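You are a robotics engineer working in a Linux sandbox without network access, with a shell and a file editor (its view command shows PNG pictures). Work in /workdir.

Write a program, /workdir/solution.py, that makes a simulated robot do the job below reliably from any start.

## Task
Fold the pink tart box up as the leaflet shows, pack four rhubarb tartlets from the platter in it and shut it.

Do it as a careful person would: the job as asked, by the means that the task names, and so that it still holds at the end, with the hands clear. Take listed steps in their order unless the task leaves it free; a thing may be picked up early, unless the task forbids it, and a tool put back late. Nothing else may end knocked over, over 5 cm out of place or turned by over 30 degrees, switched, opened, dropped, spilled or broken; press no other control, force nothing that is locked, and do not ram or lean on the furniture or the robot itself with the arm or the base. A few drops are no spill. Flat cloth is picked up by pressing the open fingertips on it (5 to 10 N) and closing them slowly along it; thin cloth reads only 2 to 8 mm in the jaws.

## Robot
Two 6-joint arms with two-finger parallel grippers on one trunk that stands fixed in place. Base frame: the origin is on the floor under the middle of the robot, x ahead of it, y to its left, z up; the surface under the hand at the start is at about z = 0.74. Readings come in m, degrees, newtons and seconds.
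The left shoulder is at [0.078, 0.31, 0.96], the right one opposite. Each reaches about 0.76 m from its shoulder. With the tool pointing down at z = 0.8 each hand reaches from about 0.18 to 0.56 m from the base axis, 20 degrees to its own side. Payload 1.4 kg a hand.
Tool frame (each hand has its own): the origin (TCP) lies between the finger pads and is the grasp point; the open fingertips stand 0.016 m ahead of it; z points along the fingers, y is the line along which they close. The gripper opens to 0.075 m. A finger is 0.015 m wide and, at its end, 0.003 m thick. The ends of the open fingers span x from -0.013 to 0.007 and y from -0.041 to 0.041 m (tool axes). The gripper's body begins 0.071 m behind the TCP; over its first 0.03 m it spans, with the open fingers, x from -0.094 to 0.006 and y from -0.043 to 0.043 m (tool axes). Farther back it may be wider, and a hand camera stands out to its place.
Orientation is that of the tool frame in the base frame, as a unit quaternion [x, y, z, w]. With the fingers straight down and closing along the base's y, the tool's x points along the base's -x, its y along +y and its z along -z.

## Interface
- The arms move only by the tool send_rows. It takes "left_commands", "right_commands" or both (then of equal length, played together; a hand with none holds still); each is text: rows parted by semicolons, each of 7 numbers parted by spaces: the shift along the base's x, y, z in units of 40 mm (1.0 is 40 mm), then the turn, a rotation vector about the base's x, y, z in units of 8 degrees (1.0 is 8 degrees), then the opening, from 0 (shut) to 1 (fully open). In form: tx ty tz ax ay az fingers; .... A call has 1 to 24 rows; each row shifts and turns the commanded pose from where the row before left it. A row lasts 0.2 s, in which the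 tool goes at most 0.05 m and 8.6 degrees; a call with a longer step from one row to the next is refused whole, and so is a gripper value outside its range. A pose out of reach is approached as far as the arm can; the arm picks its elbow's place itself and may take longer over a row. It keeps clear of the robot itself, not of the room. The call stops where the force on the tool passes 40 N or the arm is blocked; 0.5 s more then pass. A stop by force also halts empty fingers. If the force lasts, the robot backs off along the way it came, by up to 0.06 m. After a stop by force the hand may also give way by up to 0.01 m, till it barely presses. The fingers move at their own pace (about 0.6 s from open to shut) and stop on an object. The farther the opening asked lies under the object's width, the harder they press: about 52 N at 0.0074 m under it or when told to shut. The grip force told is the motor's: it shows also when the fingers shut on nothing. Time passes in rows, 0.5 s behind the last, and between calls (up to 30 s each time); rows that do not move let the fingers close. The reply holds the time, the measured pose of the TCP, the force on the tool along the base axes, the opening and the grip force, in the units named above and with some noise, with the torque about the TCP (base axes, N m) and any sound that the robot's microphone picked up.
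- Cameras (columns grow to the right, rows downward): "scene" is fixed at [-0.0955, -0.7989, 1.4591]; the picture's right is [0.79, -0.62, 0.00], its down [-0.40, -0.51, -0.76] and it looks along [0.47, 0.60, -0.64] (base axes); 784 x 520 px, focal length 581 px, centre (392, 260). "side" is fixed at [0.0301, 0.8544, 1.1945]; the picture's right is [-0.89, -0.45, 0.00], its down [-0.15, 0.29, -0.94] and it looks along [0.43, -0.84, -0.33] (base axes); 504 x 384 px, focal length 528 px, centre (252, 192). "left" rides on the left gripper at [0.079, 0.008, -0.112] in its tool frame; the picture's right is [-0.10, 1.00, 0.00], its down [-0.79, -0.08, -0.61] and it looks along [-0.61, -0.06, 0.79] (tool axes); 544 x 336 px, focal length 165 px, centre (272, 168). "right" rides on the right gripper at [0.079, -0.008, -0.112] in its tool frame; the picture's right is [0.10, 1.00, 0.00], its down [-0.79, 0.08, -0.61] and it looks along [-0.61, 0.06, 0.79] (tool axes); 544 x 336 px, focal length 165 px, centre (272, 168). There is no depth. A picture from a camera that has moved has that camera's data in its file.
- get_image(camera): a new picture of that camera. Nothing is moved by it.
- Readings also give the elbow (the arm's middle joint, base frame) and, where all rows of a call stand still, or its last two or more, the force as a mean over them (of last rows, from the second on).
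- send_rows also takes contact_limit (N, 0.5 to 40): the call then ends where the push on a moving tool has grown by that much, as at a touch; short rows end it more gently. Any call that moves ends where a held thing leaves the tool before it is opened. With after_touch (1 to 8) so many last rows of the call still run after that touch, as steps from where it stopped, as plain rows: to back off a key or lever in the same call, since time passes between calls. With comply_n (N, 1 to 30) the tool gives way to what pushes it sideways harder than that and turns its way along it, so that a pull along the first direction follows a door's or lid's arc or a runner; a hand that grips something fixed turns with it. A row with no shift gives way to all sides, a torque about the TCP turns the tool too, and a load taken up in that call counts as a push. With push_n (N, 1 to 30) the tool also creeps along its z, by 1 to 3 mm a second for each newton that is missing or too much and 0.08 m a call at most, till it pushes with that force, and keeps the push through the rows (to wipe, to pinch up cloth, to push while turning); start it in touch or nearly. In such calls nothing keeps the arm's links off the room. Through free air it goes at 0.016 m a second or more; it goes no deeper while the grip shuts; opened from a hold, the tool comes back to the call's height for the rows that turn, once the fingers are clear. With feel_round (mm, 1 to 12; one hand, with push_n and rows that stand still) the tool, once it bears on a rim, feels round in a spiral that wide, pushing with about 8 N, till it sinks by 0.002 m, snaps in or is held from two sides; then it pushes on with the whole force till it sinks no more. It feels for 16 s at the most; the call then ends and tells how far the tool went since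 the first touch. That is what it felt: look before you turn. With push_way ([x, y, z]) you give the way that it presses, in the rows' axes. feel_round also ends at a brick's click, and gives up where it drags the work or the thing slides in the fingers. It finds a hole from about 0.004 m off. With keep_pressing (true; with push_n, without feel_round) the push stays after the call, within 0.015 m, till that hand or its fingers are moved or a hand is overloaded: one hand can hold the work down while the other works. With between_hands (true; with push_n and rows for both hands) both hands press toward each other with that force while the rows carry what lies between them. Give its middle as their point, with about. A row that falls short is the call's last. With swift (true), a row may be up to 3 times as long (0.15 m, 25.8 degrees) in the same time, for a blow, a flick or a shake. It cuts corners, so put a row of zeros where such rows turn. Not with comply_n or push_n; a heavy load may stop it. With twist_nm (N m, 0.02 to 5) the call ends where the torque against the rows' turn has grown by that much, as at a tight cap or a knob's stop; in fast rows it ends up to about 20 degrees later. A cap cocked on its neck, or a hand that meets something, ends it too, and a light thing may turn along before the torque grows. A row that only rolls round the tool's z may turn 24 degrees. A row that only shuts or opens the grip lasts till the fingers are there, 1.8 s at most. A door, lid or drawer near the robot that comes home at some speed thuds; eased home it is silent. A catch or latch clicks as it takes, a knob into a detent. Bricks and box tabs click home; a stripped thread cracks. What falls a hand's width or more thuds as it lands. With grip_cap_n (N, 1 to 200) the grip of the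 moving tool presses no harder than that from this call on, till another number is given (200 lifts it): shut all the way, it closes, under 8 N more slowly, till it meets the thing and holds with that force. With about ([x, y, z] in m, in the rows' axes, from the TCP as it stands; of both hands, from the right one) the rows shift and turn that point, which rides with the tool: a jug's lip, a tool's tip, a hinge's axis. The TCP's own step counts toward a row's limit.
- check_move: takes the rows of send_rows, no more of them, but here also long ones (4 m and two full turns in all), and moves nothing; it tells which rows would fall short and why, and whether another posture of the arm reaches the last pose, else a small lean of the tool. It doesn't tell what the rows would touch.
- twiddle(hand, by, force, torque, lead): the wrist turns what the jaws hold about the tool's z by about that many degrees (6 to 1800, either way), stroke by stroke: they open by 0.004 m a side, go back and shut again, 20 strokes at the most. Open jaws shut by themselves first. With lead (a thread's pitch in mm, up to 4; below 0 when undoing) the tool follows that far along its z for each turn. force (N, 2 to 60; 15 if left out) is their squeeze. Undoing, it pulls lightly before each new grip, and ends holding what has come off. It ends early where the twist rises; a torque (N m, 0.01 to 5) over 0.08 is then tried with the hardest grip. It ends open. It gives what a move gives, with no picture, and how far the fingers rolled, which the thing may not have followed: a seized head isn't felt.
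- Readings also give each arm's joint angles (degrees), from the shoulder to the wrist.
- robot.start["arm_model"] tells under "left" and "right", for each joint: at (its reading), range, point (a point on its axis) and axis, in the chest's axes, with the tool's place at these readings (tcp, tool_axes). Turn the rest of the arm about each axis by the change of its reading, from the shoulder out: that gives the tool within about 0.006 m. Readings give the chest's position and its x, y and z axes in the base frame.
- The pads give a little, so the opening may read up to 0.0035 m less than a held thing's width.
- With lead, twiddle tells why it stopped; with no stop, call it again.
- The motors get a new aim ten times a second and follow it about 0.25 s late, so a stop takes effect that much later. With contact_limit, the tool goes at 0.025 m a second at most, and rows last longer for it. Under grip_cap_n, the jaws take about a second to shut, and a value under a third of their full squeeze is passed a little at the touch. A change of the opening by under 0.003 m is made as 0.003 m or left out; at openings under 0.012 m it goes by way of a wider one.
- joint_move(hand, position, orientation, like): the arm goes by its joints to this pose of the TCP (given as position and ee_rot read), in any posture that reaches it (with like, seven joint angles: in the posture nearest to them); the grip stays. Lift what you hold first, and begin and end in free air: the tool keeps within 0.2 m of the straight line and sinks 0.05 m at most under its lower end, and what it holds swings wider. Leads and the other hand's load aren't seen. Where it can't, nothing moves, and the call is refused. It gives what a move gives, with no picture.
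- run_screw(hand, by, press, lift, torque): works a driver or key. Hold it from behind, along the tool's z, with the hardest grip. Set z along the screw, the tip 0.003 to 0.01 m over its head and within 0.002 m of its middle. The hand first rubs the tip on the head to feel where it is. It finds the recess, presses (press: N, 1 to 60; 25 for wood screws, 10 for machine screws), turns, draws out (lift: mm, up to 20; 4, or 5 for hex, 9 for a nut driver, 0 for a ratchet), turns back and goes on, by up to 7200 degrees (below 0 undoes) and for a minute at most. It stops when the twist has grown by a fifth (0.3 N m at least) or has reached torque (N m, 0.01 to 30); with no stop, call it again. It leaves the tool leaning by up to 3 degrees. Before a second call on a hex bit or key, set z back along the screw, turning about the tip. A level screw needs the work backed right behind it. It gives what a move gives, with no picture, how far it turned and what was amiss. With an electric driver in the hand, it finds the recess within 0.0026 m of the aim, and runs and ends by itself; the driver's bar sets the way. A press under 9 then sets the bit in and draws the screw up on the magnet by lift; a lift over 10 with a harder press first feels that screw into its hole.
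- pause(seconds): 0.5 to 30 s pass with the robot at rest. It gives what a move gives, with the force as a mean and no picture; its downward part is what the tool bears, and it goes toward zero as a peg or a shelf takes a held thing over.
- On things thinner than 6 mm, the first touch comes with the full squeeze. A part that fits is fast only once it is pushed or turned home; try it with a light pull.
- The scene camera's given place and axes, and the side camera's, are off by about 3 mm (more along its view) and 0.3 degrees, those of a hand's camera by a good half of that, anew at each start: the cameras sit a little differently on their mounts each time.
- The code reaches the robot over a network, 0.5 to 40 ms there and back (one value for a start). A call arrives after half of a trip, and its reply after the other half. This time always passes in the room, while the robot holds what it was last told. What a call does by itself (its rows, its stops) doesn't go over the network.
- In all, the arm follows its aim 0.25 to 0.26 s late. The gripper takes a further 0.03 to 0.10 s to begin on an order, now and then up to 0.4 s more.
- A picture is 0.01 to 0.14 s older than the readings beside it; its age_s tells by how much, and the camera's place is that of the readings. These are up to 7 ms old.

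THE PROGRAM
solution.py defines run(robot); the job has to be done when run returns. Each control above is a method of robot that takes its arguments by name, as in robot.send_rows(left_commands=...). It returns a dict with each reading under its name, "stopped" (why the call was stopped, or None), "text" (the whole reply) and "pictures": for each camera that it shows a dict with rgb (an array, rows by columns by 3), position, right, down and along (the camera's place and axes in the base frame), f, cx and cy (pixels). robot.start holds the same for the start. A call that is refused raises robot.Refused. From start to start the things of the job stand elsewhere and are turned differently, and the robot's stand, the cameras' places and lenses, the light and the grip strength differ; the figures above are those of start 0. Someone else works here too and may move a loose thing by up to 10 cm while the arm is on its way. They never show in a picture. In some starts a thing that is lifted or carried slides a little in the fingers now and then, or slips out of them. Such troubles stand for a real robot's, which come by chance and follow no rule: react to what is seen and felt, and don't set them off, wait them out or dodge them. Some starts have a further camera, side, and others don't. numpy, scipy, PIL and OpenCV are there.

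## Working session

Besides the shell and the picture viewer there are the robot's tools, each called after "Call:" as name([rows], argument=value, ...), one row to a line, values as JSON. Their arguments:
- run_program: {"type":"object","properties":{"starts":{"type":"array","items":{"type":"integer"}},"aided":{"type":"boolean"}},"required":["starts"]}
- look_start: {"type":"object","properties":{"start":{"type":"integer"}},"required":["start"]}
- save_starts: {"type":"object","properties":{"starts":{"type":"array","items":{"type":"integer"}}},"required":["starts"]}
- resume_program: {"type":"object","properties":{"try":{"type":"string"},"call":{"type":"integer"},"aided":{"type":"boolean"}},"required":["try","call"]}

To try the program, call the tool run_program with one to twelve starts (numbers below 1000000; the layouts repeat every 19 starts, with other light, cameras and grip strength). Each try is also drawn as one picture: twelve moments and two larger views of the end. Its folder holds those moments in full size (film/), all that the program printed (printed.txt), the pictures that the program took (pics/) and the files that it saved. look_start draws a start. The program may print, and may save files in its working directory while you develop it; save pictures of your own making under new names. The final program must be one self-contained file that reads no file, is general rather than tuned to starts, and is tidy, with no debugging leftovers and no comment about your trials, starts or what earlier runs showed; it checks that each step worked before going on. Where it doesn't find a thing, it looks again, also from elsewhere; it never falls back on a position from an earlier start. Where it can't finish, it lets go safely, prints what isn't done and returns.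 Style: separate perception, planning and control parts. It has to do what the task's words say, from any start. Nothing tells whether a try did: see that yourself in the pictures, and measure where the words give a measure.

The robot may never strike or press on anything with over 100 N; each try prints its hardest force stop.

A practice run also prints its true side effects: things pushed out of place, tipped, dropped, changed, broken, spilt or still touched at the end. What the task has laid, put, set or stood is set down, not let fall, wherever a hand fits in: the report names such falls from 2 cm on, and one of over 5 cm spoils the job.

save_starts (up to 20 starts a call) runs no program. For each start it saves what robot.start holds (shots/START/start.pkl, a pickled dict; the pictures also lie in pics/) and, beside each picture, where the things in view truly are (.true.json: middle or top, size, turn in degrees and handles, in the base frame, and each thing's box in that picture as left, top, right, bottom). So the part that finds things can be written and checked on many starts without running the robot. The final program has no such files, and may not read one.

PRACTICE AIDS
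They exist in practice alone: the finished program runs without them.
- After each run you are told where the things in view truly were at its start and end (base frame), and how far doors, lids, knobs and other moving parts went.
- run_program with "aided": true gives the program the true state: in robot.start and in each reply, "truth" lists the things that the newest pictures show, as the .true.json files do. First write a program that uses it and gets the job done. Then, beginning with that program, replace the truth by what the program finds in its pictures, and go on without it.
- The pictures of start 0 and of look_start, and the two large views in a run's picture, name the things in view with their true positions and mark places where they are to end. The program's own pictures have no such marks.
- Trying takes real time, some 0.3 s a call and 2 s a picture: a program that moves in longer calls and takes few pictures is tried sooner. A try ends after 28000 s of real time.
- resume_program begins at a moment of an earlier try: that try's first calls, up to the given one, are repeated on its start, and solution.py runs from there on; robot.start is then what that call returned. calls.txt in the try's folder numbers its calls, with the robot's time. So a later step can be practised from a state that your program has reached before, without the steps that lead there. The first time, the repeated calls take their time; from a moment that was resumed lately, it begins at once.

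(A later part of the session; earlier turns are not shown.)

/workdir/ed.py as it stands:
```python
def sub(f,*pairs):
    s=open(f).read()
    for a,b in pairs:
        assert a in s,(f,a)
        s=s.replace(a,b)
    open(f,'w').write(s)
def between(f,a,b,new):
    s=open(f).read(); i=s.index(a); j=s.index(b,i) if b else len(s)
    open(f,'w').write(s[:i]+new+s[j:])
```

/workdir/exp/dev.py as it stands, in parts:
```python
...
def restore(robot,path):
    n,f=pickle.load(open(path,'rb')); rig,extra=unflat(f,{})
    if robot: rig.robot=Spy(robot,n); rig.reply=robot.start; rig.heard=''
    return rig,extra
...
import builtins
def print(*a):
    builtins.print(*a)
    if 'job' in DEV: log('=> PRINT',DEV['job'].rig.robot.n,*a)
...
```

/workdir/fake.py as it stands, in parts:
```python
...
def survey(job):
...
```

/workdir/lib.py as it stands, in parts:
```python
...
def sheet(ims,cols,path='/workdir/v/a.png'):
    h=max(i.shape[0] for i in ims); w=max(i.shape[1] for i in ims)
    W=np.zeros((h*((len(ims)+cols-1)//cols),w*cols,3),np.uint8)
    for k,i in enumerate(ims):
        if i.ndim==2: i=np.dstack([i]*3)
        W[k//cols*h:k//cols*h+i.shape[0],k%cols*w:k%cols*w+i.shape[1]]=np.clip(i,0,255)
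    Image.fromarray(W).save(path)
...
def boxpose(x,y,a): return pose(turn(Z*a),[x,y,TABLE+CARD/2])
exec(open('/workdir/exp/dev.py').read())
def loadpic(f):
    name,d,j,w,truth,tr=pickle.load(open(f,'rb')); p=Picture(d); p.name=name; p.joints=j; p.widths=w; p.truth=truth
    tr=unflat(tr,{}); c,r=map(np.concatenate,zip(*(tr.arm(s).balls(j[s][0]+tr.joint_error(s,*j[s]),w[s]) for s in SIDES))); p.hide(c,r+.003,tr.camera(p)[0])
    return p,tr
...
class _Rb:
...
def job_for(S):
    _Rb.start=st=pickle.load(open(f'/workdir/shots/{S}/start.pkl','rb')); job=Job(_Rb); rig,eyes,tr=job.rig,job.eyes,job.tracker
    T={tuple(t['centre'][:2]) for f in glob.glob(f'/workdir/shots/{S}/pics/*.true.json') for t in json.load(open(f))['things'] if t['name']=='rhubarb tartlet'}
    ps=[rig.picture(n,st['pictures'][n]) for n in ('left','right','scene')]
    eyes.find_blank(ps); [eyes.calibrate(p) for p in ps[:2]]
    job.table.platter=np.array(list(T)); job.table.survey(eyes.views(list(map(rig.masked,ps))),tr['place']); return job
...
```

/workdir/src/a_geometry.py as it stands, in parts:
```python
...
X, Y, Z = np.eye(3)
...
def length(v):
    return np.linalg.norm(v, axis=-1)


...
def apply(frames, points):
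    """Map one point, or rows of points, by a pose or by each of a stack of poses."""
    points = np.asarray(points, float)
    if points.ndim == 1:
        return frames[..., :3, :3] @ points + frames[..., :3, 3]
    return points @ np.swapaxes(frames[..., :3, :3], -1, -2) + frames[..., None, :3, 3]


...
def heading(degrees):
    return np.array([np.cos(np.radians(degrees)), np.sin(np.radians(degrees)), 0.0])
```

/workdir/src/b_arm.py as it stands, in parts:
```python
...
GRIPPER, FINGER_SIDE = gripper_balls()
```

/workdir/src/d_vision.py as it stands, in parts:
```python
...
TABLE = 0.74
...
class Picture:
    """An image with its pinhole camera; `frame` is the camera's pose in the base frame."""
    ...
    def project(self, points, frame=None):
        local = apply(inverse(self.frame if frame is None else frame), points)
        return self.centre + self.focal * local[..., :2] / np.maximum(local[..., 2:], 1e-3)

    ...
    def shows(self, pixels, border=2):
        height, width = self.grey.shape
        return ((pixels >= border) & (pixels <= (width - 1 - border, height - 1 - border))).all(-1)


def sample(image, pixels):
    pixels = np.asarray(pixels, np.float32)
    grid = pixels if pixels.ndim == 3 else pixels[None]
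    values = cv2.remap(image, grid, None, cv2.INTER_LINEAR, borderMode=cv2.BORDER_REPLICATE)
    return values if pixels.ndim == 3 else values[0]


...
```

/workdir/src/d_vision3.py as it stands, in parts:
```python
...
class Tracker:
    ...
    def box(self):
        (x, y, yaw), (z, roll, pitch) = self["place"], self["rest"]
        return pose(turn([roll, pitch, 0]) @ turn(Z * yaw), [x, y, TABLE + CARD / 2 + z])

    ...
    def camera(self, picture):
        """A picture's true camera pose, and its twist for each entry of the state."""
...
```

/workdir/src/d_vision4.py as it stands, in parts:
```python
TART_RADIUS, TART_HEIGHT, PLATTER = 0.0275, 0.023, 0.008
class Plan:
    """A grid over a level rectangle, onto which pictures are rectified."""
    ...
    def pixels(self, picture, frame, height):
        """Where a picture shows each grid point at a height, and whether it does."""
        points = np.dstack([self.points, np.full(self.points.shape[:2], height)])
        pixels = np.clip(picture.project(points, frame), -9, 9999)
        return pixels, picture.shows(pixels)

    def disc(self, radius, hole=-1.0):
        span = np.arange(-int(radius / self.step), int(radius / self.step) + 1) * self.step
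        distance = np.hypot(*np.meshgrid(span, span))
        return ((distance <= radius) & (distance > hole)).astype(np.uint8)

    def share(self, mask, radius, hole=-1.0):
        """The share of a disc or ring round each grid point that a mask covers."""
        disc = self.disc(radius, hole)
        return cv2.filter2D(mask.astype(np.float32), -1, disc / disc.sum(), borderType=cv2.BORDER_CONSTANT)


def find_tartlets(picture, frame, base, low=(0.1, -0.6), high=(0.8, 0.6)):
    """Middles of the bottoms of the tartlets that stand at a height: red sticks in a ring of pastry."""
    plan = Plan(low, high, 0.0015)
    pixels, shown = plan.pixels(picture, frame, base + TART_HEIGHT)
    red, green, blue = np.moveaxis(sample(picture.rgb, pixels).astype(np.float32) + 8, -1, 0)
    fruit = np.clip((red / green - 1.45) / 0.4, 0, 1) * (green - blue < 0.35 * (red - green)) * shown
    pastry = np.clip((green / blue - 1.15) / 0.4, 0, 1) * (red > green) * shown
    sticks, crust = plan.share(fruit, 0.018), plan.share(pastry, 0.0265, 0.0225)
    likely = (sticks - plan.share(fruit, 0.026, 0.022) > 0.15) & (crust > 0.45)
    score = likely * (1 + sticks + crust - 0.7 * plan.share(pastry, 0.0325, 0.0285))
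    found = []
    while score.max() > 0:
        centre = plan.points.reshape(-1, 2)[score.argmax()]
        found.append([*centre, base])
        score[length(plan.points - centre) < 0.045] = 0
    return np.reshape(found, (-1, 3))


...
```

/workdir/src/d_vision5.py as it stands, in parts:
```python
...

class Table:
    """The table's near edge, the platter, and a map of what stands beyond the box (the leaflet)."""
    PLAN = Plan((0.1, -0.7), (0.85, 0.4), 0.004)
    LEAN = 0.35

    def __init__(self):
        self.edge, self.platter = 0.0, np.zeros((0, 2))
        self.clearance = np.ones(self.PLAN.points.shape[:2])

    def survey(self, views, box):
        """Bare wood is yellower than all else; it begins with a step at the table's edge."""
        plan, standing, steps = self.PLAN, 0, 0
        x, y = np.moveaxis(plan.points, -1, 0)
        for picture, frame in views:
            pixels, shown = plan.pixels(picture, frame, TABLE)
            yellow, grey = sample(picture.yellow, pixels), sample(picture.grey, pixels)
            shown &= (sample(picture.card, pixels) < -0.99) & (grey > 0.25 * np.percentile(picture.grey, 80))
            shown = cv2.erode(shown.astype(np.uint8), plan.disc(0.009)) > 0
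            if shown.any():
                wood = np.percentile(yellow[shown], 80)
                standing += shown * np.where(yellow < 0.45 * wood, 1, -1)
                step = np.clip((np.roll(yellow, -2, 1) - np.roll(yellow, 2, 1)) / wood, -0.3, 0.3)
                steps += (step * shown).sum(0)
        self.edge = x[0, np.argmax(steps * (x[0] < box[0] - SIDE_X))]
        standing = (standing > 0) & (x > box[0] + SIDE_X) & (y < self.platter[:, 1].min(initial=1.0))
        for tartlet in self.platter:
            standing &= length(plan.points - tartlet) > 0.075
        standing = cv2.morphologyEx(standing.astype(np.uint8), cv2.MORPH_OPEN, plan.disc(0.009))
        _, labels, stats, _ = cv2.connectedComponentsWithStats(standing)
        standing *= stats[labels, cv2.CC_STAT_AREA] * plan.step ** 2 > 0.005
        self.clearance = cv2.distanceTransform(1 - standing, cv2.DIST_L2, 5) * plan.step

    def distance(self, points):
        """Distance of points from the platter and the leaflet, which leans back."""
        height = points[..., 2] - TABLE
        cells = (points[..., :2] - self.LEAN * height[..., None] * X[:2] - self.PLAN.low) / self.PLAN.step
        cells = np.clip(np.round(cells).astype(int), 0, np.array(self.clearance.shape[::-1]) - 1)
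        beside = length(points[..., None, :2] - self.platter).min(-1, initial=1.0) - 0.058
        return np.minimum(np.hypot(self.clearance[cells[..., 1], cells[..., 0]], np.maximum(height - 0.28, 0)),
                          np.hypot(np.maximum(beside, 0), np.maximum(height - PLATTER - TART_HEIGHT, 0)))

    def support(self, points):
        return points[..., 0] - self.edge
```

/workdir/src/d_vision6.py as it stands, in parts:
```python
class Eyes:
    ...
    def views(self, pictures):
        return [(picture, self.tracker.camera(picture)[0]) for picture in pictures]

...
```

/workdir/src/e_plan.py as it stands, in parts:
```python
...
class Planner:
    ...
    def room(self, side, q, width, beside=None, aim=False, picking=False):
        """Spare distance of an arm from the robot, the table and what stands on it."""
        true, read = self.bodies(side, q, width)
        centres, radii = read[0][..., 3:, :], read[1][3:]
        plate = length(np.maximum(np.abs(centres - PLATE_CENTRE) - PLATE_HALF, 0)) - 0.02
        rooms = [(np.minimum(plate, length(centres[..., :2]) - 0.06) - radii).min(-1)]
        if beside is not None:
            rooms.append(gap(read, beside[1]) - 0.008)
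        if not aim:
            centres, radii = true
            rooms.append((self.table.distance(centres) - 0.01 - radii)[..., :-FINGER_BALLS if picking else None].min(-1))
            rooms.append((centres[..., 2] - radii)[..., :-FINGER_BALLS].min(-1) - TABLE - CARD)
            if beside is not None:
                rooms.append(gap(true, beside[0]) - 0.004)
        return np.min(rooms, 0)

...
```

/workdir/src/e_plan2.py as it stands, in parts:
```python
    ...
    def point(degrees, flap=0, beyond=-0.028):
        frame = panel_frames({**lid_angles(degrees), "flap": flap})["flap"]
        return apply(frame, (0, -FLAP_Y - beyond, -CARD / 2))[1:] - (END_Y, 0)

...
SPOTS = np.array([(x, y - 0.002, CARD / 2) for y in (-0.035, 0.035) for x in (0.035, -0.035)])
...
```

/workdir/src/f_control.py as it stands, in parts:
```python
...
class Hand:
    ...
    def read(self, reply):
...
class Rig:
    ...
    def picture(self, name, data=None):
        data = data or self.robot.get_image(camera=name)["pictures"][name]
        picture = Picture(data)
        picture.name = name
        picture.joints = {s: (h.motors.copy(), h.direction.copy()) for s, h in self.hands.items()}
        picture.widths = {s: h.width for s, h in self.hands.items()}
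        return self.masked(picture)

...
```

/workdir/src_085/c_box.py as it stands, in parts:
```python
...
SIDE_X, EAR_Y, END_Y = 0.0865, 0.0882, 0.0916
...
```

View /workdir/v/a.png

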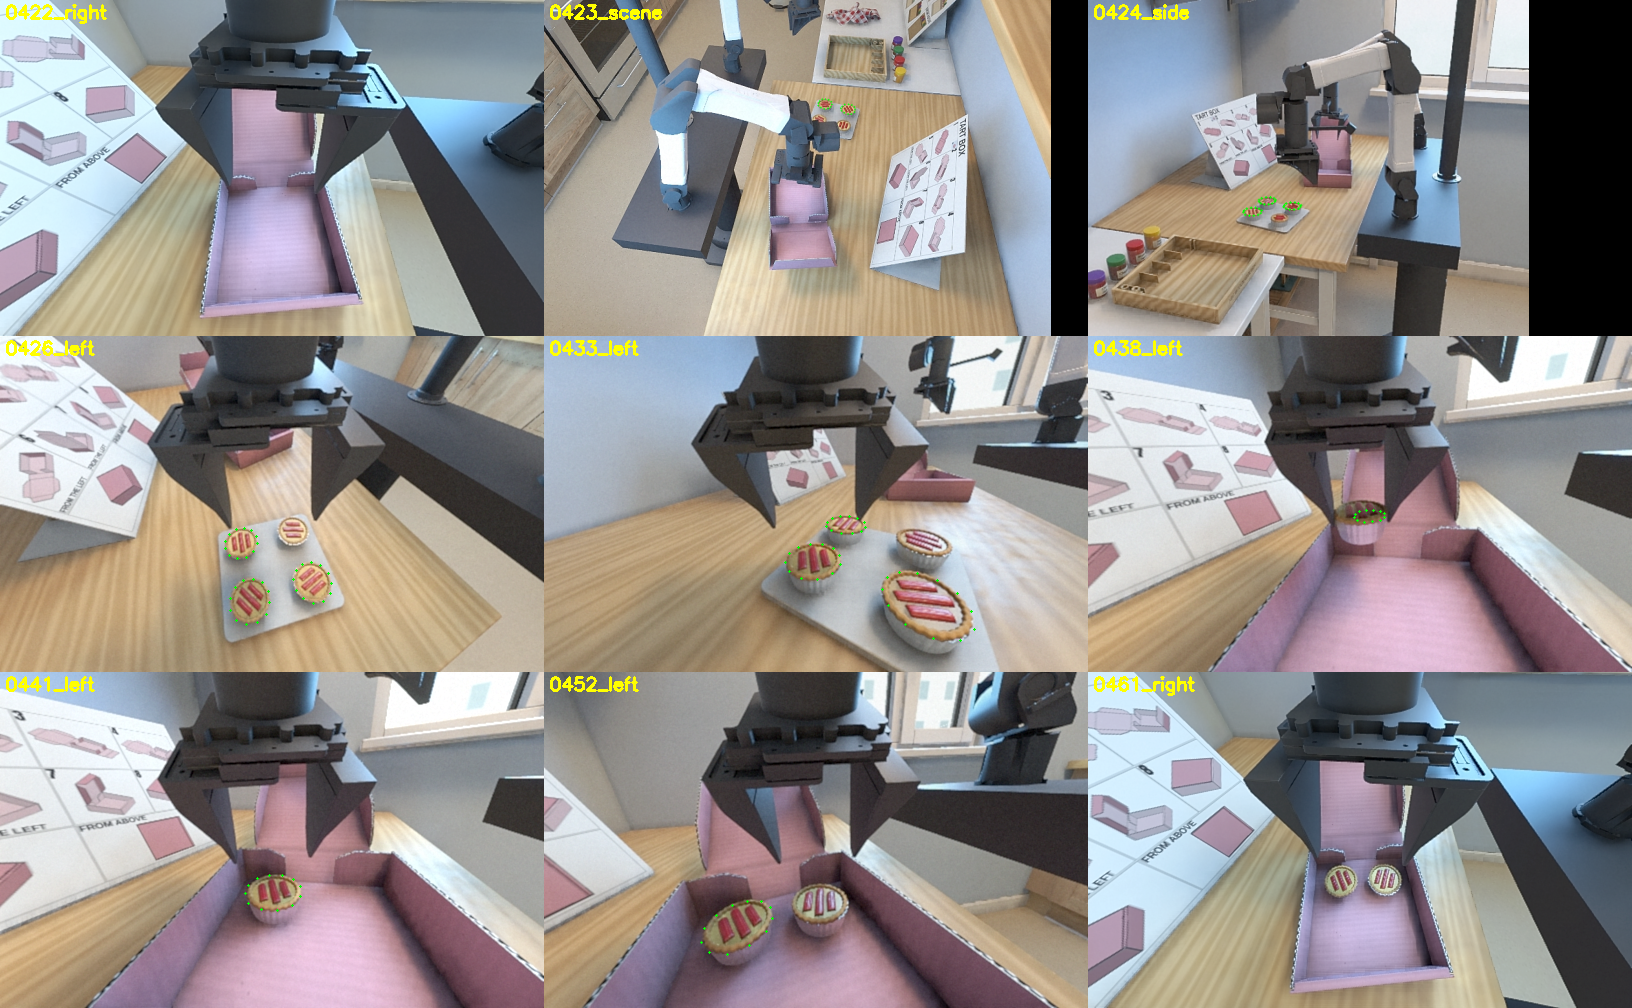

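```bash
cd /workdir && cat > t49.py <<'EOF'
exec(open('lib.py').read())
def tr_tarts(S):
    T={tuple(t['centre'][:2]) for f in glob.glob(f'/workdir/shots/{S}/pics/*.true.json') for t in json.load(open(f))['things'] if t['name']=='rhubarb tartlet'}
    return np.array([[*t,.748] for t in T])
D=[]
for S in range(20):
    job=job_for(S); st=_Rb.start
    for n in st['pictures']:
        p=job.rig.picture(n,st['pictures'][n]); D.append((f's{S}{n}',st['pictures'][n],job.tracker.camera(p)[0],tr_tarts(S),p.robot>.5,.748))
for d in sorted(glob.glob('runs/08[678]_start*')):
    S=int(d.split('start')[1]); fs=sorted(glob.glob(d+'/p0*.pk'))
    for f in fs:
        n=int(f.split('/p')[-1][:4])
        if n<30 or (S==14 and 422<=n<=433) or (d.endswith('087_start7') and 555<n<=561):
            p,tr=loadpic(f)
            if n<30:
                if not os.path.exists(d+'/survey.ck'): continue
                tr=restore(None,d+'/survey.ck')[0].tracker
            D.append((f'{d[5:8]}_{S}_{n}',pickle.load(open(f,'rb'))[1],tr.camera(p)[0],tr_tarts(S),p.robot>.5,.748))
pickle.dump(D,open('tarts.pk','wb')); print(len(D))
EOF
python3 t49.py; cat > t50.py <<'EOF'
exec(open('lib.py').read())
if os.path.exists('new.py'): exec(open('new.py').read())
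D=pickle.load(open('tarts.pk','rb')); miss=[];fp=[];err=[]; n=0
def crop(p,fr,t,tag):
    pl=Plan(t-.045,t+.0449,.0009); a=sample(p.rgb,pl.pixels(p,fr,t[2]+TART_HEIGHT)[0]); cv2.putText(a,tag,(1,9),0,.33,(255,255,0)); return a
for tag,d,fr,T,rob,base in D:
    p=Picture(d); F=find_tartlets(p,fr,base)
    for t in T:
        px=p.project(np.array([t+TART_HEIGHT*Z+TART_RADIUS*heading(k) for k in range(0,360,30)]),fr)
        if not p.shows(px).all() or sample(rob.astype('f4'),px).max()>.5: continue
        n+=1; e=length(F-t).min(initial=1)
        if e>.02: miss.append(crop(p,fr,t,tag))
        else: err.append(e)
    for f in F:
        if length(T-f).min()>.03: fp.append(crop(p,fr,f,tag))
print(n,'missed',len(miss),'false',len(fp),np.percentile(err,[50,90])*1e3)
sheet(miss[:70]+[np.zeros((100,100,3))]+fp[:40],16)
EOF
python3 t50.py
```

```text
235
455 missed 37 false 12 [ 5.099  10.3367]
```

View /workdir/v/a.png

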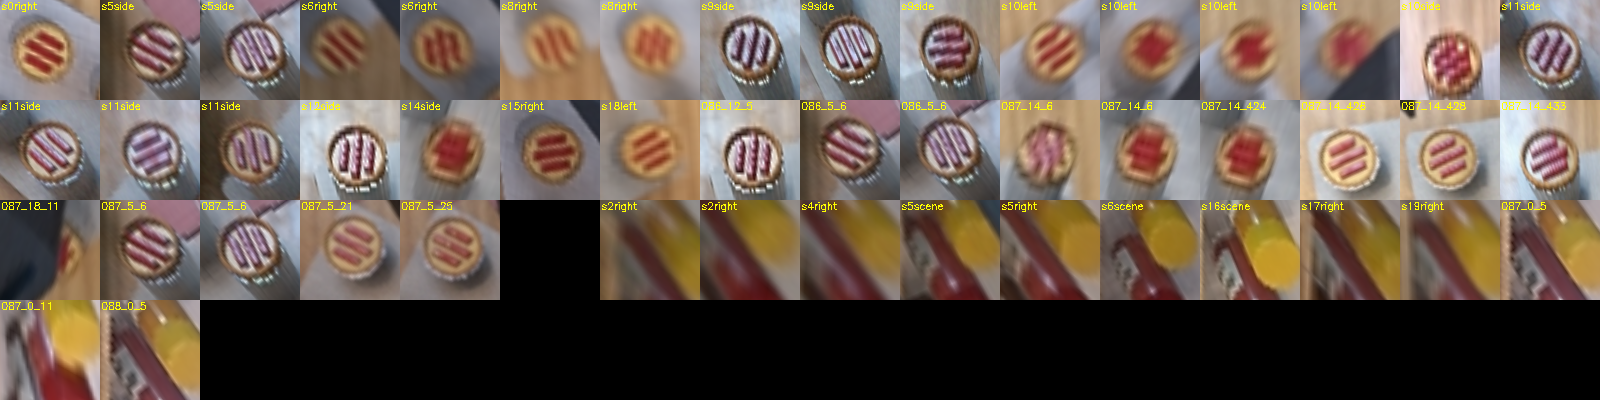

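```bash
cd /workdir && grep -E '^=> [0-9]+ pack|CK' runs/087_start7/trace.txt | tail -6; cat >> t49.py <<'EOF'
for d,plan in (('087_start14',{(441,441):1,(443,449):1,(452,463):2}),('087_start7',{(570,570):1,(580,582):2,(590,592):3,(600,612):4})):
    for f in sorted(glob.glob(f'runs/{d}/p0*.pk')):
        n=int(f.split('/p')[-1][:4])
        for (a,b),k in plan.items():
            if a<=n<=b:
                p,tr=loadpic(f); T=tr_tarts(int(d.split('start')[1])); T=T[np.argsort(-T[:,0])][k:]
                if n!=449: D.append((f'in{d[9:]}_{n}',pickle.load(open(f,'rb'))[1],tr.camera(p)[0],np.vstack([apply(tr.box,SPOTS[:k]),T]),p.robot>.5,.745))
pickle.dump(D,open('tarts.pk','wb')); print(len(D))
EOF
python3 t49.py; cat > t51.py <<'EOF'
exec(open('lib.py').read())
D=pickle.load(open('tarts.pk','rb'))
def feats(picture,frame,base):
    plan=Plan((0.1,-.6),(.8,.6),0.0015)
    pixels,shown=plan.pixels(picture,frame,base+TART_HEIGHT)
    pink,yellow=(sample(i,pixels) for i in (picture.pink,picture.yellow))
    def ring(im,r):
        im=cv2.blur(im,(3,3))
        return np.array([np.roll(im,np.round(r/plan.step*heading(a)[:2]).astype(int),(0,1)) for a in range(0,360,30)])
    mid=plan.share(pink,0.015); my=plan.share(yellow,.015)
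    rp,ry,oy=ring(pink,.0235),ring(yellow,.0245),ring(yellow,.031)
    c=np.sort((mid-rp)+0.25*(ry-my),0)
    return plan,shown*c[2],[np.sort(mid-rp,0)[2],np.median(ry,0),np.sort(ry,0)[2],mid,my,(ry-oy).mean(0)]
P=[];N=[]
for tag,d,fr,T,rob,base in D:
    p=Picture(d); plan,s,f=feats(p,fr,base)
    for t in T:
        near=length(plan.points-t[:2])<.02
        px=p.project(np.array([t+TART_HEIGHT*Z+TART_RADIUS*heading(k) for k in range(0,360,30)]),fr)
        if p.shows(px).all() and sample(rob.astype('f4'),px).max()<.5:
            k=np.unravel_index(np.where(near,s,-9).argmax(),s.shape); P.append([s[k],*[x[k] for x in f]])
        s[length(plan.points-t[:2])<.045]=0
    for _ in range(4):
        k=np.unravel_index(s.argmax(),s.shape)
        if s[k]>.04: N.append([s[k],*[x[k] for x in f],*plan.points[k]])
        s[length(plan.points-plan.points[k])<.045]=0
P=np.array(P);N=np.array(N); pickle.dump((P,N),open('pn.pk','wb'))
print(np.percentile(P,[0,1,3,10,50,90,100],axis=0)); print(len(N)); print(np.percentile(N,[0,10,50,90,97,99,100],axis=0))
EOF
python3 t51.py
```

```text
=> 570 pack pick l-0.1 b-4,-4,1
=> 580 pack pick l-0.1 b-2,-4,0
=> 590 pack pick l-0.1 b-3,-5,0
=> 600 pack pick l-0.5 b-3,-4,0
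=> CK pack 600 1120
=> CK shut 631 1182
235
254
[[-0.0013 -0.0122 -0.0724 -0.1286  0.0435 -0.1179 -0.0118]
 [ 0.0027  0.0012  0.0727  0.0288  0.0888 -0.0654  0.0009]
 [ 0.0861  0.0778  0.1396  0.0996  0.1102  0.0066  0.0296]
 [ 0.1606  0.1563  0.2407  0.202   0.1302  0.1358  0.1133]
 [ 0.2471  0.2456  0.3243  0.2974  0.2053  0.3063  0.2356]
 [ 0.3407  0.3214  0.3774  0.3616  0.293   0.3926  0.3241]
 [ 0.5081  0.483   0.5072  0.4631  0.4519  0.4443  0.3731]]
817
[[ 0.0403 -0.0089 -0.2995 -0.391  -0.0531 -0.5415 -0.1525  0.1    -0.6   ]
 [ 0.0459  0.0132 -0.0405 -0.0753 -0.0219 -0.1001 -0.0362  0.2422 -0.6   ]
 [ 0.0668  0.034   0.2114  0.1461  0.0216  0.0575 -0.0026  0.5395 -0.0735]
 [ 0.104   0.0907  0.3287  0.3     0.1636  0.1846  0.0183  0.7576  0.588 ]
 [ 0.1498  0.1431  0.3635  0.332   0.3997  0.2271  0.0568  0.7885  0.5985]
 [ 0.2056  0.2099  0.3793  0.3532  0.4374  0.2667  0.0762  0.799   0.5985]
 [ 0.5322  0.3876  0.4006  0.3772  0.4668  0.3175  0.0926  0.799   0.5985]]
```

```bash
cd /workdir && cat > new.py <<'EOF'
def _round(self, image, radius):
    """The values at twelve places on a circle round each grid point."""
    image = cv2.blur(image, (3, 3))
    return np.array([np.roll(image, np.round(radius / self.step * heading(degrees)[:2]).astype(int), (0, 1))
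                     for degrees in range(0, 360, 30)])
Plan.around=_round
def find_tartlets(picture, frame, base, low=(0.1, -0.6), high=(0.8, 0.6)):
    """Middles of the bottoms of the tartlets that stand at a height: red sticks in a ring of pastry."""
    plan = Plan(low, high, 0.0015)
    pixels, shown = plan.pixels(picture, frame, base + TART_HEIGHT)
    pink, yellow = sample(picture.pink, pixels), sample(picture.yellow, pixels)
    sticks = plan.share(pink, 0.015) - np.sort(plan.around(pink, 0.0235), 0)[-3]
    crust = np.sort(plan.around(yellow, 0.0245), 0)[2]
    rim = plan.share(yellow, 0.0265, 0.0225) - plan.share(yellow, 0.0325, 0.0285)
    score = (shown & (sticks > 0.06) & (crust > 0.08) & (rim > 0.025)) * (np.minimum(sticks, 0.1) + 0.2 * sticks + rim)
    found = []
    while score.max() > 0.19:
        centre = plan.points.reshape(-1, 2)[score.argmax()]
        found.append([*centre, base])
        score[length(plan.points - centre) < 0.045] = 0
    return np.reshape(found, (-1, 3))
EOF
python3 t50.py
```

```text
502 missed 20 false 11 [ 5.2202 10.2832]
```

View /workdir/v/a.png

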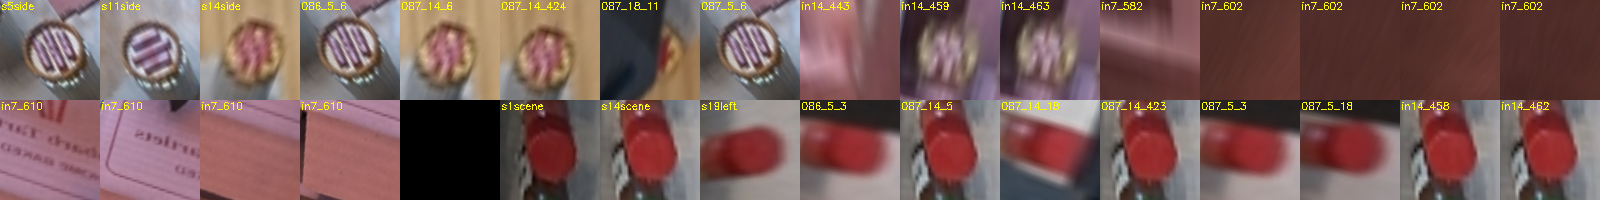

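```bash
cd /workdir && python3 - <<'EOF'
from ed import *
sub('new.py',("""    sticks = plan.share(pink, 0.015) - np.sort(plan.around(pink, 0.0235), 0)[-3]
    crust = np.sort(plan.around(yellow, 0.0245), 0)[2]
""","""    sticks = plan.share(pink, 0.015) - np.sort(plan.around(pink, 0.0235), 0)[-3]
    crust = np.sort(plan.around(yellow - np.maximum(pink, 0), 0.0245), 0)[2]
"""),("crust > 0.08","crust > 0.05"))
EOF
python3 t50.py
```

```text
502 missed 20 false 0 [ 5.2202 10.2832]
```

```bash
cd /workdir && cp -r src src_087 && for s in 7 14; do grep -E '^=> .*(flatten|flap|shut|tuck|raise_back)' runs/087_start$s/trace.txt | cut -c1-140; done; sed -n '/CK pack/,$p' runs/087_start7/trace.txt | grep -v hardest | cut -c1-130
```

```text
=> 330 flatten near wing r0.3 b-4,-3,0 NW=83
=> 344 flatten near wing r0.1 b-4,-3,0 NW=91
=> 386 flatten far wing r0.0 b-4,-4,1 FW=88
=> 405 raise_panel flap r0.1 b-4,-4,0 flap=32
=> 419 crease flap r0.0 b-3,-3,0 flap=64
=> 436 lift_back flap r0.0 b-4,-4,0
=> 440 raise_back grip r0.1 b-3,-5,1 bk=24
=> 461 raise_back grip r0.2 b-1,-5,0
=> 479 raise_back grip r0.3 b0,-4,0
=> 508 raise_back grip r0.3 b0,-6,0
=> 526 raise_back grip r0.2 b2,-4,0
=> 552 raise_back grip r0.2 b-3,-4,0 bk=38
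=> 631 tuck front l0.0 b-3,-4,0 bk=88 flap=86 lid=94
=> 631 shut_lid grip r0.1 b-3,-4,0
=> CK shut 631 1182
=> PRINT 631 DONE shut
=> 293 flatten near wing r0.1 b0,-6,0 NW=82
=> 306 flatten near wing r0.3 b-1,-6,0 NW=90
=> 353 flatten far wing r0.0 b0,-5,0 FW=84
=> 366 flatten far wing r0.1 b1,-5,0 FW=90
=> 381 raise_panel flap r0.1 b1,-4,-1 flap=32 NB=90
=> 392 crease flap r0.0 b1,-4,0 flap=62
=> 409 lift_back flap r0.0 b1,-5,0 bk=26
=> 418 raise_back grip r0.1 b1,-4,0 bk=38
=> CK pack 600 1120
== 600 hold stop l0.1 368,-168,18
601 travel l -44,163,70 d1,3,-3 w0.0 F1,-2,0 g25 b-3,-4,0 
602 LOOK le 93 e-1,-5,0 in98-5 N89+4 
603 hold l -44,96,33 d1,0,0 w0.0 F-1,3,2 g24 b-2,-6,0 
== 603 shut_lid grip r0.1 367,-167,18
604 travel r -109,-269,110 d-1,-1,-3 w0.0 F0,0,1 g40 b-2,-6,0 
605 LOOK ri 80 e-2,-6,1 N89+4 
607 push_lid r -29,-27,89 d-3,4,-1 w0.0 F-1,0,1 g40 b-1,-5,2 lid=64 bk=90 
608 release l -47,160,73 d2,-1,0 w0.0 F0,-2,-2 g25 b-1,-5,2 
== 608 tuck front l0.0 368,-167,17
609 travel l -2,81,149 d-2,-1,1 w74.9 F-3,4,-1 g0 b-1,-5,2 
610 LOOK le 74 e4,-2,0 N89+7 
611 tuck l 3,78,94 d3,-1,6 w74.9 F1,-2,1 g0 b3,-3,0 lid=68 
612 let_go r -57,-50,147 d-1,0,0 w0.0 F0,0,0 g40 b3,-3,0 
== 612 hold stop r0.1 364,-170,19
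613 travel r -5,-163,68 d-5,2,-5 w0.0 F-1,1,0 g40 b3,-3,0 
614 LOOK ri 86 e-3,-6,1 in98-5 
615 hold r 0,-100,32 d0,0,-1 w0.0 F2,-1,-2 g40 b-4,-4,1 
616 tuck l -2,79,98 d-2,-2,0 w74.9 F-2,3,0 g0 b-4,-4,1 
617 tuck l -1,75,94 d-1,3,-3 w57.2 F0,1,1 g0 b-4,-4,1 lid=72 
618 tuck l -1,69,86 d-1,1,-7 w51.2 F2,-3,0 g0 b-4,-4,1 lid=76 
619 tuck l -1,64,84 d-1,1,-7 w43.4 F2,-2,0 g1 b-5,-5,1 flap=81 bk=86 NB=89 FB=89 lid=79 
620 tuck l -1,61,81 d-1,1,-7 w36.4 F1,-1,0 g1 b-4,-7,1 flap=98 
621 tuck l -1,64,71 d-1,2,-4 w36.4 F-1,1,2 g1 b-4,-7,1 flap=93 lid=82 
622 tuck l -1,66,64 d-1,1,-1 w32.8 F-3,5,2 g1 b-3,-8,1 flap=91 lid=86 
623 tuck l 1,69,61 d1,-2,-1 w38.5 F-2,2,2 g0 b-3,-3,0 
624 tuck l 2,78,56 d2,-1,-3 w54.6 F-2,3,1 g1 b-3,-3,0 lid=89 
625 tuck l 2,83,41 d2,1,-5 w60.8 F0,-1,5 g0 b-3,-3,0 bk=90 flap=88 NB=93 FB=93 lid=92 
626 let_off l 2,82,41 d0,-1,0 w60.8 F1,1,3 g0 b-3,-3,0 
627 let_off l 0,85,108 d-2,2,-8 w60.6 F1,0,-2 g0 b-3,-3,0 bk=88 NB=91 FB=91 flap=86 lid=94 
628 let_go r -35,-131,84 d-3,0,-3 w0.0 F0,1,-2 g40 b-3,-3,0 
631 LOOK lescsi 84 e-2,-5,0 in98-5 flap86-14 
=> 631 tuck front l0.0 b-3,-4,0 bk=88 flap=86 lid=94
=> 631 shut_lid grip r0.1 b-3,-4,0
=> CK shut 631 1182
=> PRINT 631 DONE shut
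632 travel l 94,566,222 d3,-2,0 w60.6 F2,1,1 g0 b-3,-4,0 
633 travel r -162,-196,218 d-2,2,-3 w0.0 F0,1,-2 g40 b-3,-4,0 
```

```bash
cd /workdir && for s in 0 3 5 7 14 18; do echo "## $s"; sed -n '1,/CK fold_front/p' runs/087_start$s/trace.txt | grep -E '^=>|!' | grep -v -e hardest -e CK | sed -E 's/ b-?[0-9]+,-?[0-9]+,-?[0-9]+//; s/^=> [0-9]+ //' | cut -c1-110 | tr '\n' ';'; echo; done
```

```text
## 0
raise_panel near r0.0 N=31;crease near r0.3 N=77;raise_panel far r0.1 F=30;crease far r0.0 F=76;raise_panel inner r0.0 in=20;crease inner r0.0 in=65;fold_ear near back ear r0.0 in=69 NB=92;fold_ear far back ear r0.0 FB=92;fold_ear far front ear r0.0 FF=91 in=64 N=80;move_box N=77;fold_ear near front ear l0.2 F=80 NF=89;lift_front inner l0.3 F=77 fr=50;move_box;   ! 251 stopped row 7 (left hand): the held thing left the tool; the commanded pose is now the measured one;   ! 261 heard click, click;roll_in front l0.2 top=84 in=96 fr=90 F=89 N=89;
## 3
   ! 27 stopped row 7 (right hand): the force on the tool passed its limit at 40 N (the readings are from afte;raise_panel near r0.1;=> PRINT 27 folding the near panel: the squeeze was stopped;raise_panel near r0.1 N=32;crease near r0.3 N=78;raise_panel far r0.1 F=30;crease far r0.1 F=78;raise_panel inner l0.1 in=24;crease inner l0.1 in=59 top=4;move_box;fold_ear near back ear r0.0 in=67 NB=92;fold_ear far back ear r0.0 FB=92;fold_ear far front ear r0.3 FF=83 in=59 N=82;fold_ear near front ear r0.2 in=64 top=1 NF=91 N=78;lift_front inner l0.0 in=60 top=4 fr=48;   ! 266 heard click, click;roll_in front l0.2 top=83 in=96 fr=90 FF=90 F=89 N=89;
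## 5
raise_panel far r0.0 F=30;crease far r0.3 F=77;move_box;raise_panel near r0.1 N=30;crease near r0.0 N=76;raise_panel inner r0.1;=> PRINT 103 folding the inner panel: the jaws are empty;raise_panel inner r0.1 in=20;crease inner r0.0 in=64;move_box;fold_ear near back ear r0.0 in=68 NB=92;fold_ear far back ear r0.0 FB=92;fold_ear far front ear r0.0 FF=91 in=64 N=79;move_box N=76;fold_ear near front ear l0.0 F=80 NF=92;lift_front inner l0.3 F=77 fr=50;move_box;   ! 297 stopped row 7 (left hand): the held thing left the tool; the commanded pose is now the measured one;   ! 300 stopped row 3 (left hand): the held thing left the tool; the commanded pose is now the measured one;   ! 308 heard click, click;roll_in front l0.2 top=81 in=98 fr=90 F=89 NB=88 N=89;
## 7
raise_panel near l1.0 N=22;move_box N=50;crease near r0.1 N=78;raise_panel far r0.0 F=26;crease far r0.0 F=78;raise_panel inner l0.1 in=26;crease inner r0.1 in=61;move_box;fold_ear near back ear r0.0 in=66 NB=92;fold_ear far back ear r0.0 FB=92;fold_ear far front ear r0.3 FF=83 in=61 N=82;move_box N=78;fold_ear near front ear r0.0 in=65 NF=92;lift_front inner l0.1 in=61 fr=48;move_box;   ! 284 heard click, click;roll_in front l0.1 top=81 in=98 fr=90 FF=90 F=89 N=89;
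## 14
raise_panel far r0.0 F=30;crease far r0.0 F=78;raise_panel near r0.3 N=30;crease near r0.1 N=76;raise_panel inner r0.1 in=19;crease inner r0.0 in=63;move_box;fold_ear near back ear r0.0 in=68 NB=92;fold_ear far back ear r0.0 FB=92;fold_ear far front ear r0.0 FF=92 in=63 N=80;fold_ear near front ear r0.0 in=68 NF=93 N=76;lift_front inner l0.0 in=63 fr=48;   ! 240 stopped row 7 (left hand): the held thing left the tool; the commanded pose is now the measured one;   ! 249 heard click, click;roll_in front l0.2 top=80 in=99 fr=90 FF=90 NF=90 F=89 N=89;
## 18
raise_panel near r0.1 N=31;move_box N=44;crease near r0.1 N=77;raise_panel far r0.1 F=31;crease far r0.0 F=77;raise_panel inner l0.1 in=28;crease inner l0.1 in=54 top=8;move_box;fold_ear near back ear r0.0 in=58 NB=92;fold_ear far back ear r0.0 FB=93;fold_ear far front ear r0.3 FF=83 in=54 N=81;fold_ear near front ear r0.0 in=58 top=5 NF=92 N=77;lift_front inner l0.0 in=54 top=8 fr=46;   ! 245 stopped row 7 (left hand): the held thing left the tool; the commanded pose is now the measured one;   ! 254 heard click, click;roll_in front l0.2 top=81 in=98 fr=90 FF=90 F=89 N=89;
```

```bash
cd /workdir; ls -d src_*; for s in 0 14 18; do echo "## $s"; grep -B4 -A6 'heard click' runs/087_start$s/trace.txt | cut -c1-130; done
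```

```text
src_081
src_085
src_087
## 0
257 let_off r 0,-86,41 d0,0,1 w74.2 F1,0,10 g0 b4,-9,-2 
258 let_off r -2,-89,111 d-1,-2,-4 w74.7 F0,1,-2 g0 b5,-9,-2 F=88 NB=92 FB=92 N=88 
259 seat l 35,82,14 d-2,-6,-1 w8.3 F1,0,9 g44 b6,-9,-2 top=57 
260 seat l 36,79,13 d1,-3,-1 w12.0 F-1,2,6 g1 b5,-11,-2 in=106 top=72 
   ! 261 heard click, click
261 seat l 35,77,12 d-1,-2,-2 w12.5 F-3,4,7 g0 b3,-14,-3 in=96 top=85 
262 roll_in l 33,72,13 d-2,-4,1 w32.5 F-2,5,1 g0 b3,-8,-4 
263 roll_in l 23,87,66 d-4,-1,-6 w40.5 F-1,-1,-1 g0 b1,-7,-3 
264 LOOK le 83 e1,-5,0  
=> 264 roll_in front l0.2 b0,-5,0 top=84 in=96 fr=90 F=89 N=89
=> CK fold_front 264 499
## 14
245 seat l 37,81,18 d0,-7,3 w16.3 F2,0,13 g2 b1,-10,-1 in=120 top=48 
246 let_off r 1,-92,41 d1,0,1 w74.6 F-1,-1,11 g0 b1,-10,-1 
247 let_off r 2,-96,108 d2,-4,-7 w75.0 F0,0,-2 g0 b1,-10,-1 FB=92 NB=90 
248 seat l 37,83,18 d0,-5,3 w8.2 F-1,0,8 g43 b1,-11,-1 in=123 top=56 
   ! 249 heard click, click
249 seat l 37,86,17 d0,3,-1 w12.2 F-2,2,0 g0 b0,-9,-1 in=99 top=80 F=89 N=89 
250 roll_in l 35,88,17 d-2,2,0 w32.2 F1,-2,-1 g0 b-1,-8,-1 
251 roll_in l 24,87,63 d-3,-1,-9 w40.2 F0,0,-1 g0 b-1,-8,-1 
252 LOOK le 83 e3,-7,0 top80+6 in99-6 
=> 252 roll_in front l0.2 b1,-7,0 top=80 in=99 fr=90 FF=90 NF=90 F=89 N=89
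=> CK fold_front 252 468
## 18
250 seat l 36,77,17 d-1,-11,1 w14.4 F1,-1,12 g2 b-3,-7,-2 top=48 NB=96 
251 let_off r 1,-89,41 d1,0,1 w74.9 F-4,1,6 g0 b-3,-7,-2 in=122 
252 let_off r -1,-92,109 d-1,-3,-7 w74.9 F0,0,-1 g0 b-3,-7,-2 FB=93 NB=92 
253 seat l 36,80,18 d-1,-8,2 w8.2 F2,-2,12 g52 b-2,-7,-1 top=57 bk=-2 
   ! 254 heard click, click
254 seat l 37,78,17 d0,-2,-1 w12.5 F-2,2,1 g0 b-4,-9,-3 in=98 top=81 bk=-0 N=89 
255 roll_in l 36,76,18 d-1,-2,0 w32.4 F-2,4,1 g0 b-4,-7,-3 
256 roll_in l 25,84,68 d-2,-4,-4 w40.6 F0,-2,-1 g0 b-5,-6,-2 
257 LOOK le 84 e-4,-4,0 top81+5 in98-5 
=> 257 roll_in front l0.2 b-5,-3,0 top=81 in=98 fr=90 FF=90 F=89 N=89
=> CK fold_front 257 491
```

```bash
cd /workdir && python3 - <<'EOF'
from ed import *
# tartlet detector
sub('src/d_vision4.py',('''        return cv2.filter2D(mask.astype(np.float32), -1, disc / disc.sum(), borderType=cv2.BORDER_CONSTANT)
''','''        return cv2.filter2D(image.astype(np.float32), -1, disc / disc.sum(), borderType=cv2.BORDER_CONSTANT)

    def around(self, image, radius):
        """The sorted values at twelve places on a circle round each grid point."""
        image = cv2.blur(image, (3, 3))
        steps = [np.round(radius / self.step * heading(degrees)[:2]).astype(int) for degrees in range(0, 360, 30)]
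        return np.sort([np.roll(image, step, (0, 1)) for step in steps], 0)
'''),('''    def share(self, mask, radius, hole=-1.0):
        """The share of a disc or ring round each grid point that a mask covers."""''','''    def mean(self, image, radius, hole=-1.0):
        """The mean over a disc or ring round each grid point."""'''))
between('src/d_vision4.py','    red, green, blue = np.moveaxis(sample(picture.rgb','        centre = plan.points','''    pink, yellow = sample(picture.pink, pixels), sample(picture.yellow, pixels)
    sticks = plan.mean(pink, 0.015) - plan.around(pink, 0.0235)[-3]
    crust = plan.around(yellow - np.maximum(pink, 0), 0.0245)[2]
    rim = plan.mean(yellow, 0.0265, 0.0225) - plan.mean(yellow, 0.0325, 0.0285)
    likely = shown & (sticks > 0.06) & (crust > 0.05) & (rim > 0.025)
    score = likely * (np.minimum(sticks, 0.1) + 0.2 * sticks + rim)
    found = []
    while score.max() > 0.19:
''')
# wall
between('src/d_vision5.py','class Table:','    def support','''class Table:
    """The table's near edge, its end at the wall, the platter, and a map of what stands beyond the box."""
    PLAN = Plan((0.1, -1.1), (0.85, 0.4), 0.004)
    LEAN, SILL_DEPTH, SILL_HEIGHT = 0.35, 0.05, 0.21

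    def __init__(self):
        self.edge, self.end, self.platter = 0.0, -1.0, np.zeros((0, 2))
        self.clearance = np.ones(self.PLAN.points.shape[:2])

    def survey(self, views, box):
        """Bare wood is yellower than all else; it begins with a step at the table's edge and end."""
        plan, standing, steps = self.PLAN, 0, 0
        x, y = np.moveaxis(plan.points, -1, 0)
        for picture, frame in views:
            pixels, shown = plan.pixels(picture, frame, TABLE)
            yellow, grey = sample(picture.yellow, pixels), sample(picture.grey, pixels)
            shown &= (sample(picture.card, pixels) < -0.99) & (grey > 0.25 * np.percentile(picture.grey, 80))
            shown = cv2.erode(shown.astype(np.uint8), plan.disc(0.009)) > 0
            if shown.any():
                wood = np.percentile(yellow[shown], 85)
                standing += shown * np.where(yellow < 0.45 * wood, 1, -1)
                step = [np.roll(yellow, -2, axis) - np.roll(yellow, 2, axis) for axis in (1, 0)]
                steps += shown * np.clip(np.divide(step, wood), -0.3, 0.3)
        self.edge = x[0, np.argmax(steps[0].sum(0) * (x[0] < box[0] - SIDE_X))]
        self.end = y[np.argmax((steps[1] * (x > self.edge)).sum(1) * (y[:, 0] < box[1] - 0.42)), 0]
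        standing = (standing > 0) & (x > box[0] + SIDE_X) & (y > self.end + 0.02)
        standing &= y < self.platter[:, 1].min(initial=1.0)
        for tartlet in self.platter:
            standing &= length(plan.points - tartlet) > 0.075
        standing = cv2.morphologyEx(standing.astype(np.uint8), cv2.MORPH_OPEN, plan.disc(0.009))
        _, labels, stats, _ = cv2.connectedComponentsWithStats(standing)
        standing *= stats[labels, cv2.CC_STAT_AREA] * plan.step ** 2 > 0.005
        self.clearance = cv2.distanceTransform(1 - standing, cv2.DIST_L2, 5) * plan.step

    def distance(self, points):
        """Distance of points from the platter, the leaflet, which leans back, and the wall with its sill."""
        height, inside = points[..., 2] - TABLE, points[..., 1] - self.end
        cells = (points[..., :2] - self.LEAN * height[..., None] * X[:2] - self.PLAN.low) / self.PLAN.step
        cells = np.clip(np.round(cells).astype(int), 0, np.array(self.clearance.shape[::-1]) - 1)
        beside = length(points[..., None, :2] - self.platter).min(-1, initial=1.0) - 0.058
        gaps = [(self.clearance[cells[..., 1], cells[..., 0]], height - 0.28), (inside, 0),
                (beside, height - PLATTER - TART_HEIGHT), (inside - self.SILL_DEPTH, self.SILL_HEIGHT - height)]
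        return np.min([np.hypot(np.maximum(level, 0), np.maximum(upward, 0)) for level, upward in gaps], 0)

''')
# own shoulder
sub('src/e_plan.py',('''        rooms = [(np.minimum(plate, length(centres[..., :2]) - 0.06) - radii).min(-1)]
''','''        rooms = [(np.minimum(plate, length(centres[..., :2]) - 0.06) - radii).min(-1)]
        gripper, foot = centres[..., -len(GRIPPER):, :], self.tracker.arms[side].points[0]
        for part in (foot, *np.moveaxis(read[0][..., :3, None, :], -3, 0)):
            rooms.append((length(gripper - part) - GRIPPER[:, 3]).min(-1) - 0.055)
'''))
EOF
rm new.py; python3 t50.py; cat > t52.py <<'EOF'
exec(open('lib.py').read())
ims=[]
for S in range(20):
    job=job_for(S); t=job.table; print(S,round(t.edge,3),round(t.end,3),round(t.end-job.tracker['place'][1],2),end=' | ')
    ims.append(np.clip(t.clearance*2000,0,255)[::2,::2])
for d in sorted(glob.glob('runs/08[678]_start*/survey.ck')):
    n=pickle.load(open(d,'rb'))[0]; rig,job=restore(None,d); ps=[loadpic(f)[0] for f in sorted(glob.glob(d[:-9]+'p0*.pk')) if int(f.split('/p')[-1][:4])<=n][2:]
    t=job.table; t.survey(job.eyes.views(ps),job.tracker['place']); print(d[5:-10],round(t.edge,3),round(t.end,3),end=' | '); ims.append(np.clip(t.clearance*2000,0,255)[::2,::2])
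sheet(ims,16); print(job.tracker.arms['right'].points)
EOF
python3 t52.py
```

```text
502 missed 20 false 0 [ 5.2202 10.2832]Traceback (most recent call last):
  File "/workdir/t52.py", line 4, in <module>
    job=job_for(S); t=job.table; print(S,round(t.edge,3),round(t.end,3),round(t.end-job.tracker['place'][1],2),end=' | ')
                                 ~~~~~^^^^^^^^^^^^^^^^^^^^^^^^^^^^^^^^^^^^^^^^^^^^^^^^^^^^^^^^^^^^^^^^^^^^^^^^^^^^^^^^^^^
TypeError: print() got an unexpected keyword argument 'end'
```

View /workdir/v/a.png

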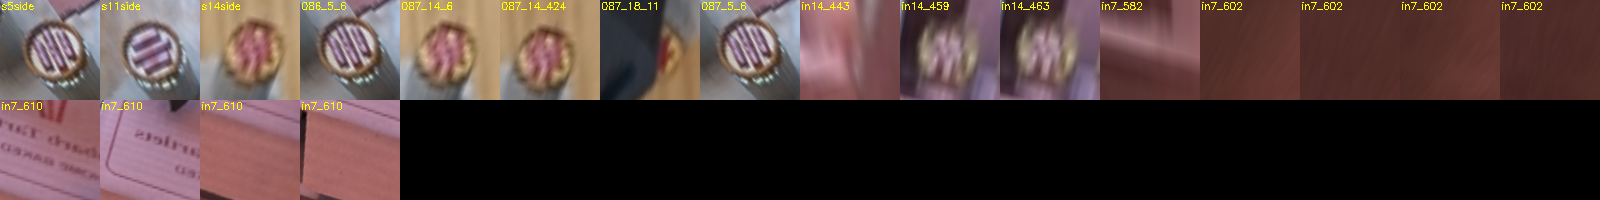

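```bash
cd /workdir && python3 - <<'EOF'
from ed import *
sub('exp/dev.py',("def print(*a):\n    builtins.print(*a)","def print(*a,**k):\n    builtins.print(*a,**k)"))
EOF
python3 t52.py
```

```text
0 0.188 -0.88 -0.61 | 1 0.156 -0.78 -0.6 | 2 0.22 -0.74 -0.6 | 3 0.288 -0.736 -0.65 | 4 0.188 -0.84 -0.57 | 5 0.132 -0.904 -0.67 | 6 0.232 -0.78 -0.63 | 7 0.24 -0.74 -0.62 | 8 0.204 -0.836 -0.56 | 9 0.2 -0.784 -0.58 | 10 0.296 -0.892 -0.59 | 11 0.2 -0.736 -0.61 | 12 0.24 -0.896 -0.6 | 13 0.2 -0.68 -0.62 | 14 0.2 -0.796 -0.62 | 15 0.204 -0.74 -0.61 | 16 0.196 -0.676 -0.63 | 17 0.188 -0.888 -0.61 | 18 0.2 -0.688 -0.57 | 19 0.148 -0.884 -0.62 | 086_start12 0.24 -0.9 | 086_start5 0.144 -0.904 | 086_start7 0.236 -0.748 | 087_start0 0.104 -0.896 | 087_start14 0.196 -0.804 | 087_start18 0.192 -0.696 | 087_start3 0.292 -0.744 | 087_start5 0.144 -0.908 | 087_start7 0.236 -0.748 | 088_start0 0.1 -0.896 | 088_start13 0.148 -0.696 | 088_start7 0.236 -0.748 | [[ 0.06   -0.3     0.9191]
 [ 0.08   -0.2999  0.96  ]
 [ 0.0801 -0.3     1.224 ]
 [ 0.325  -0.3     1.284 ]
 [ 0.3645 -0.3     1.21  ]
 [ 0.325  -0.3     1.1747]]
```

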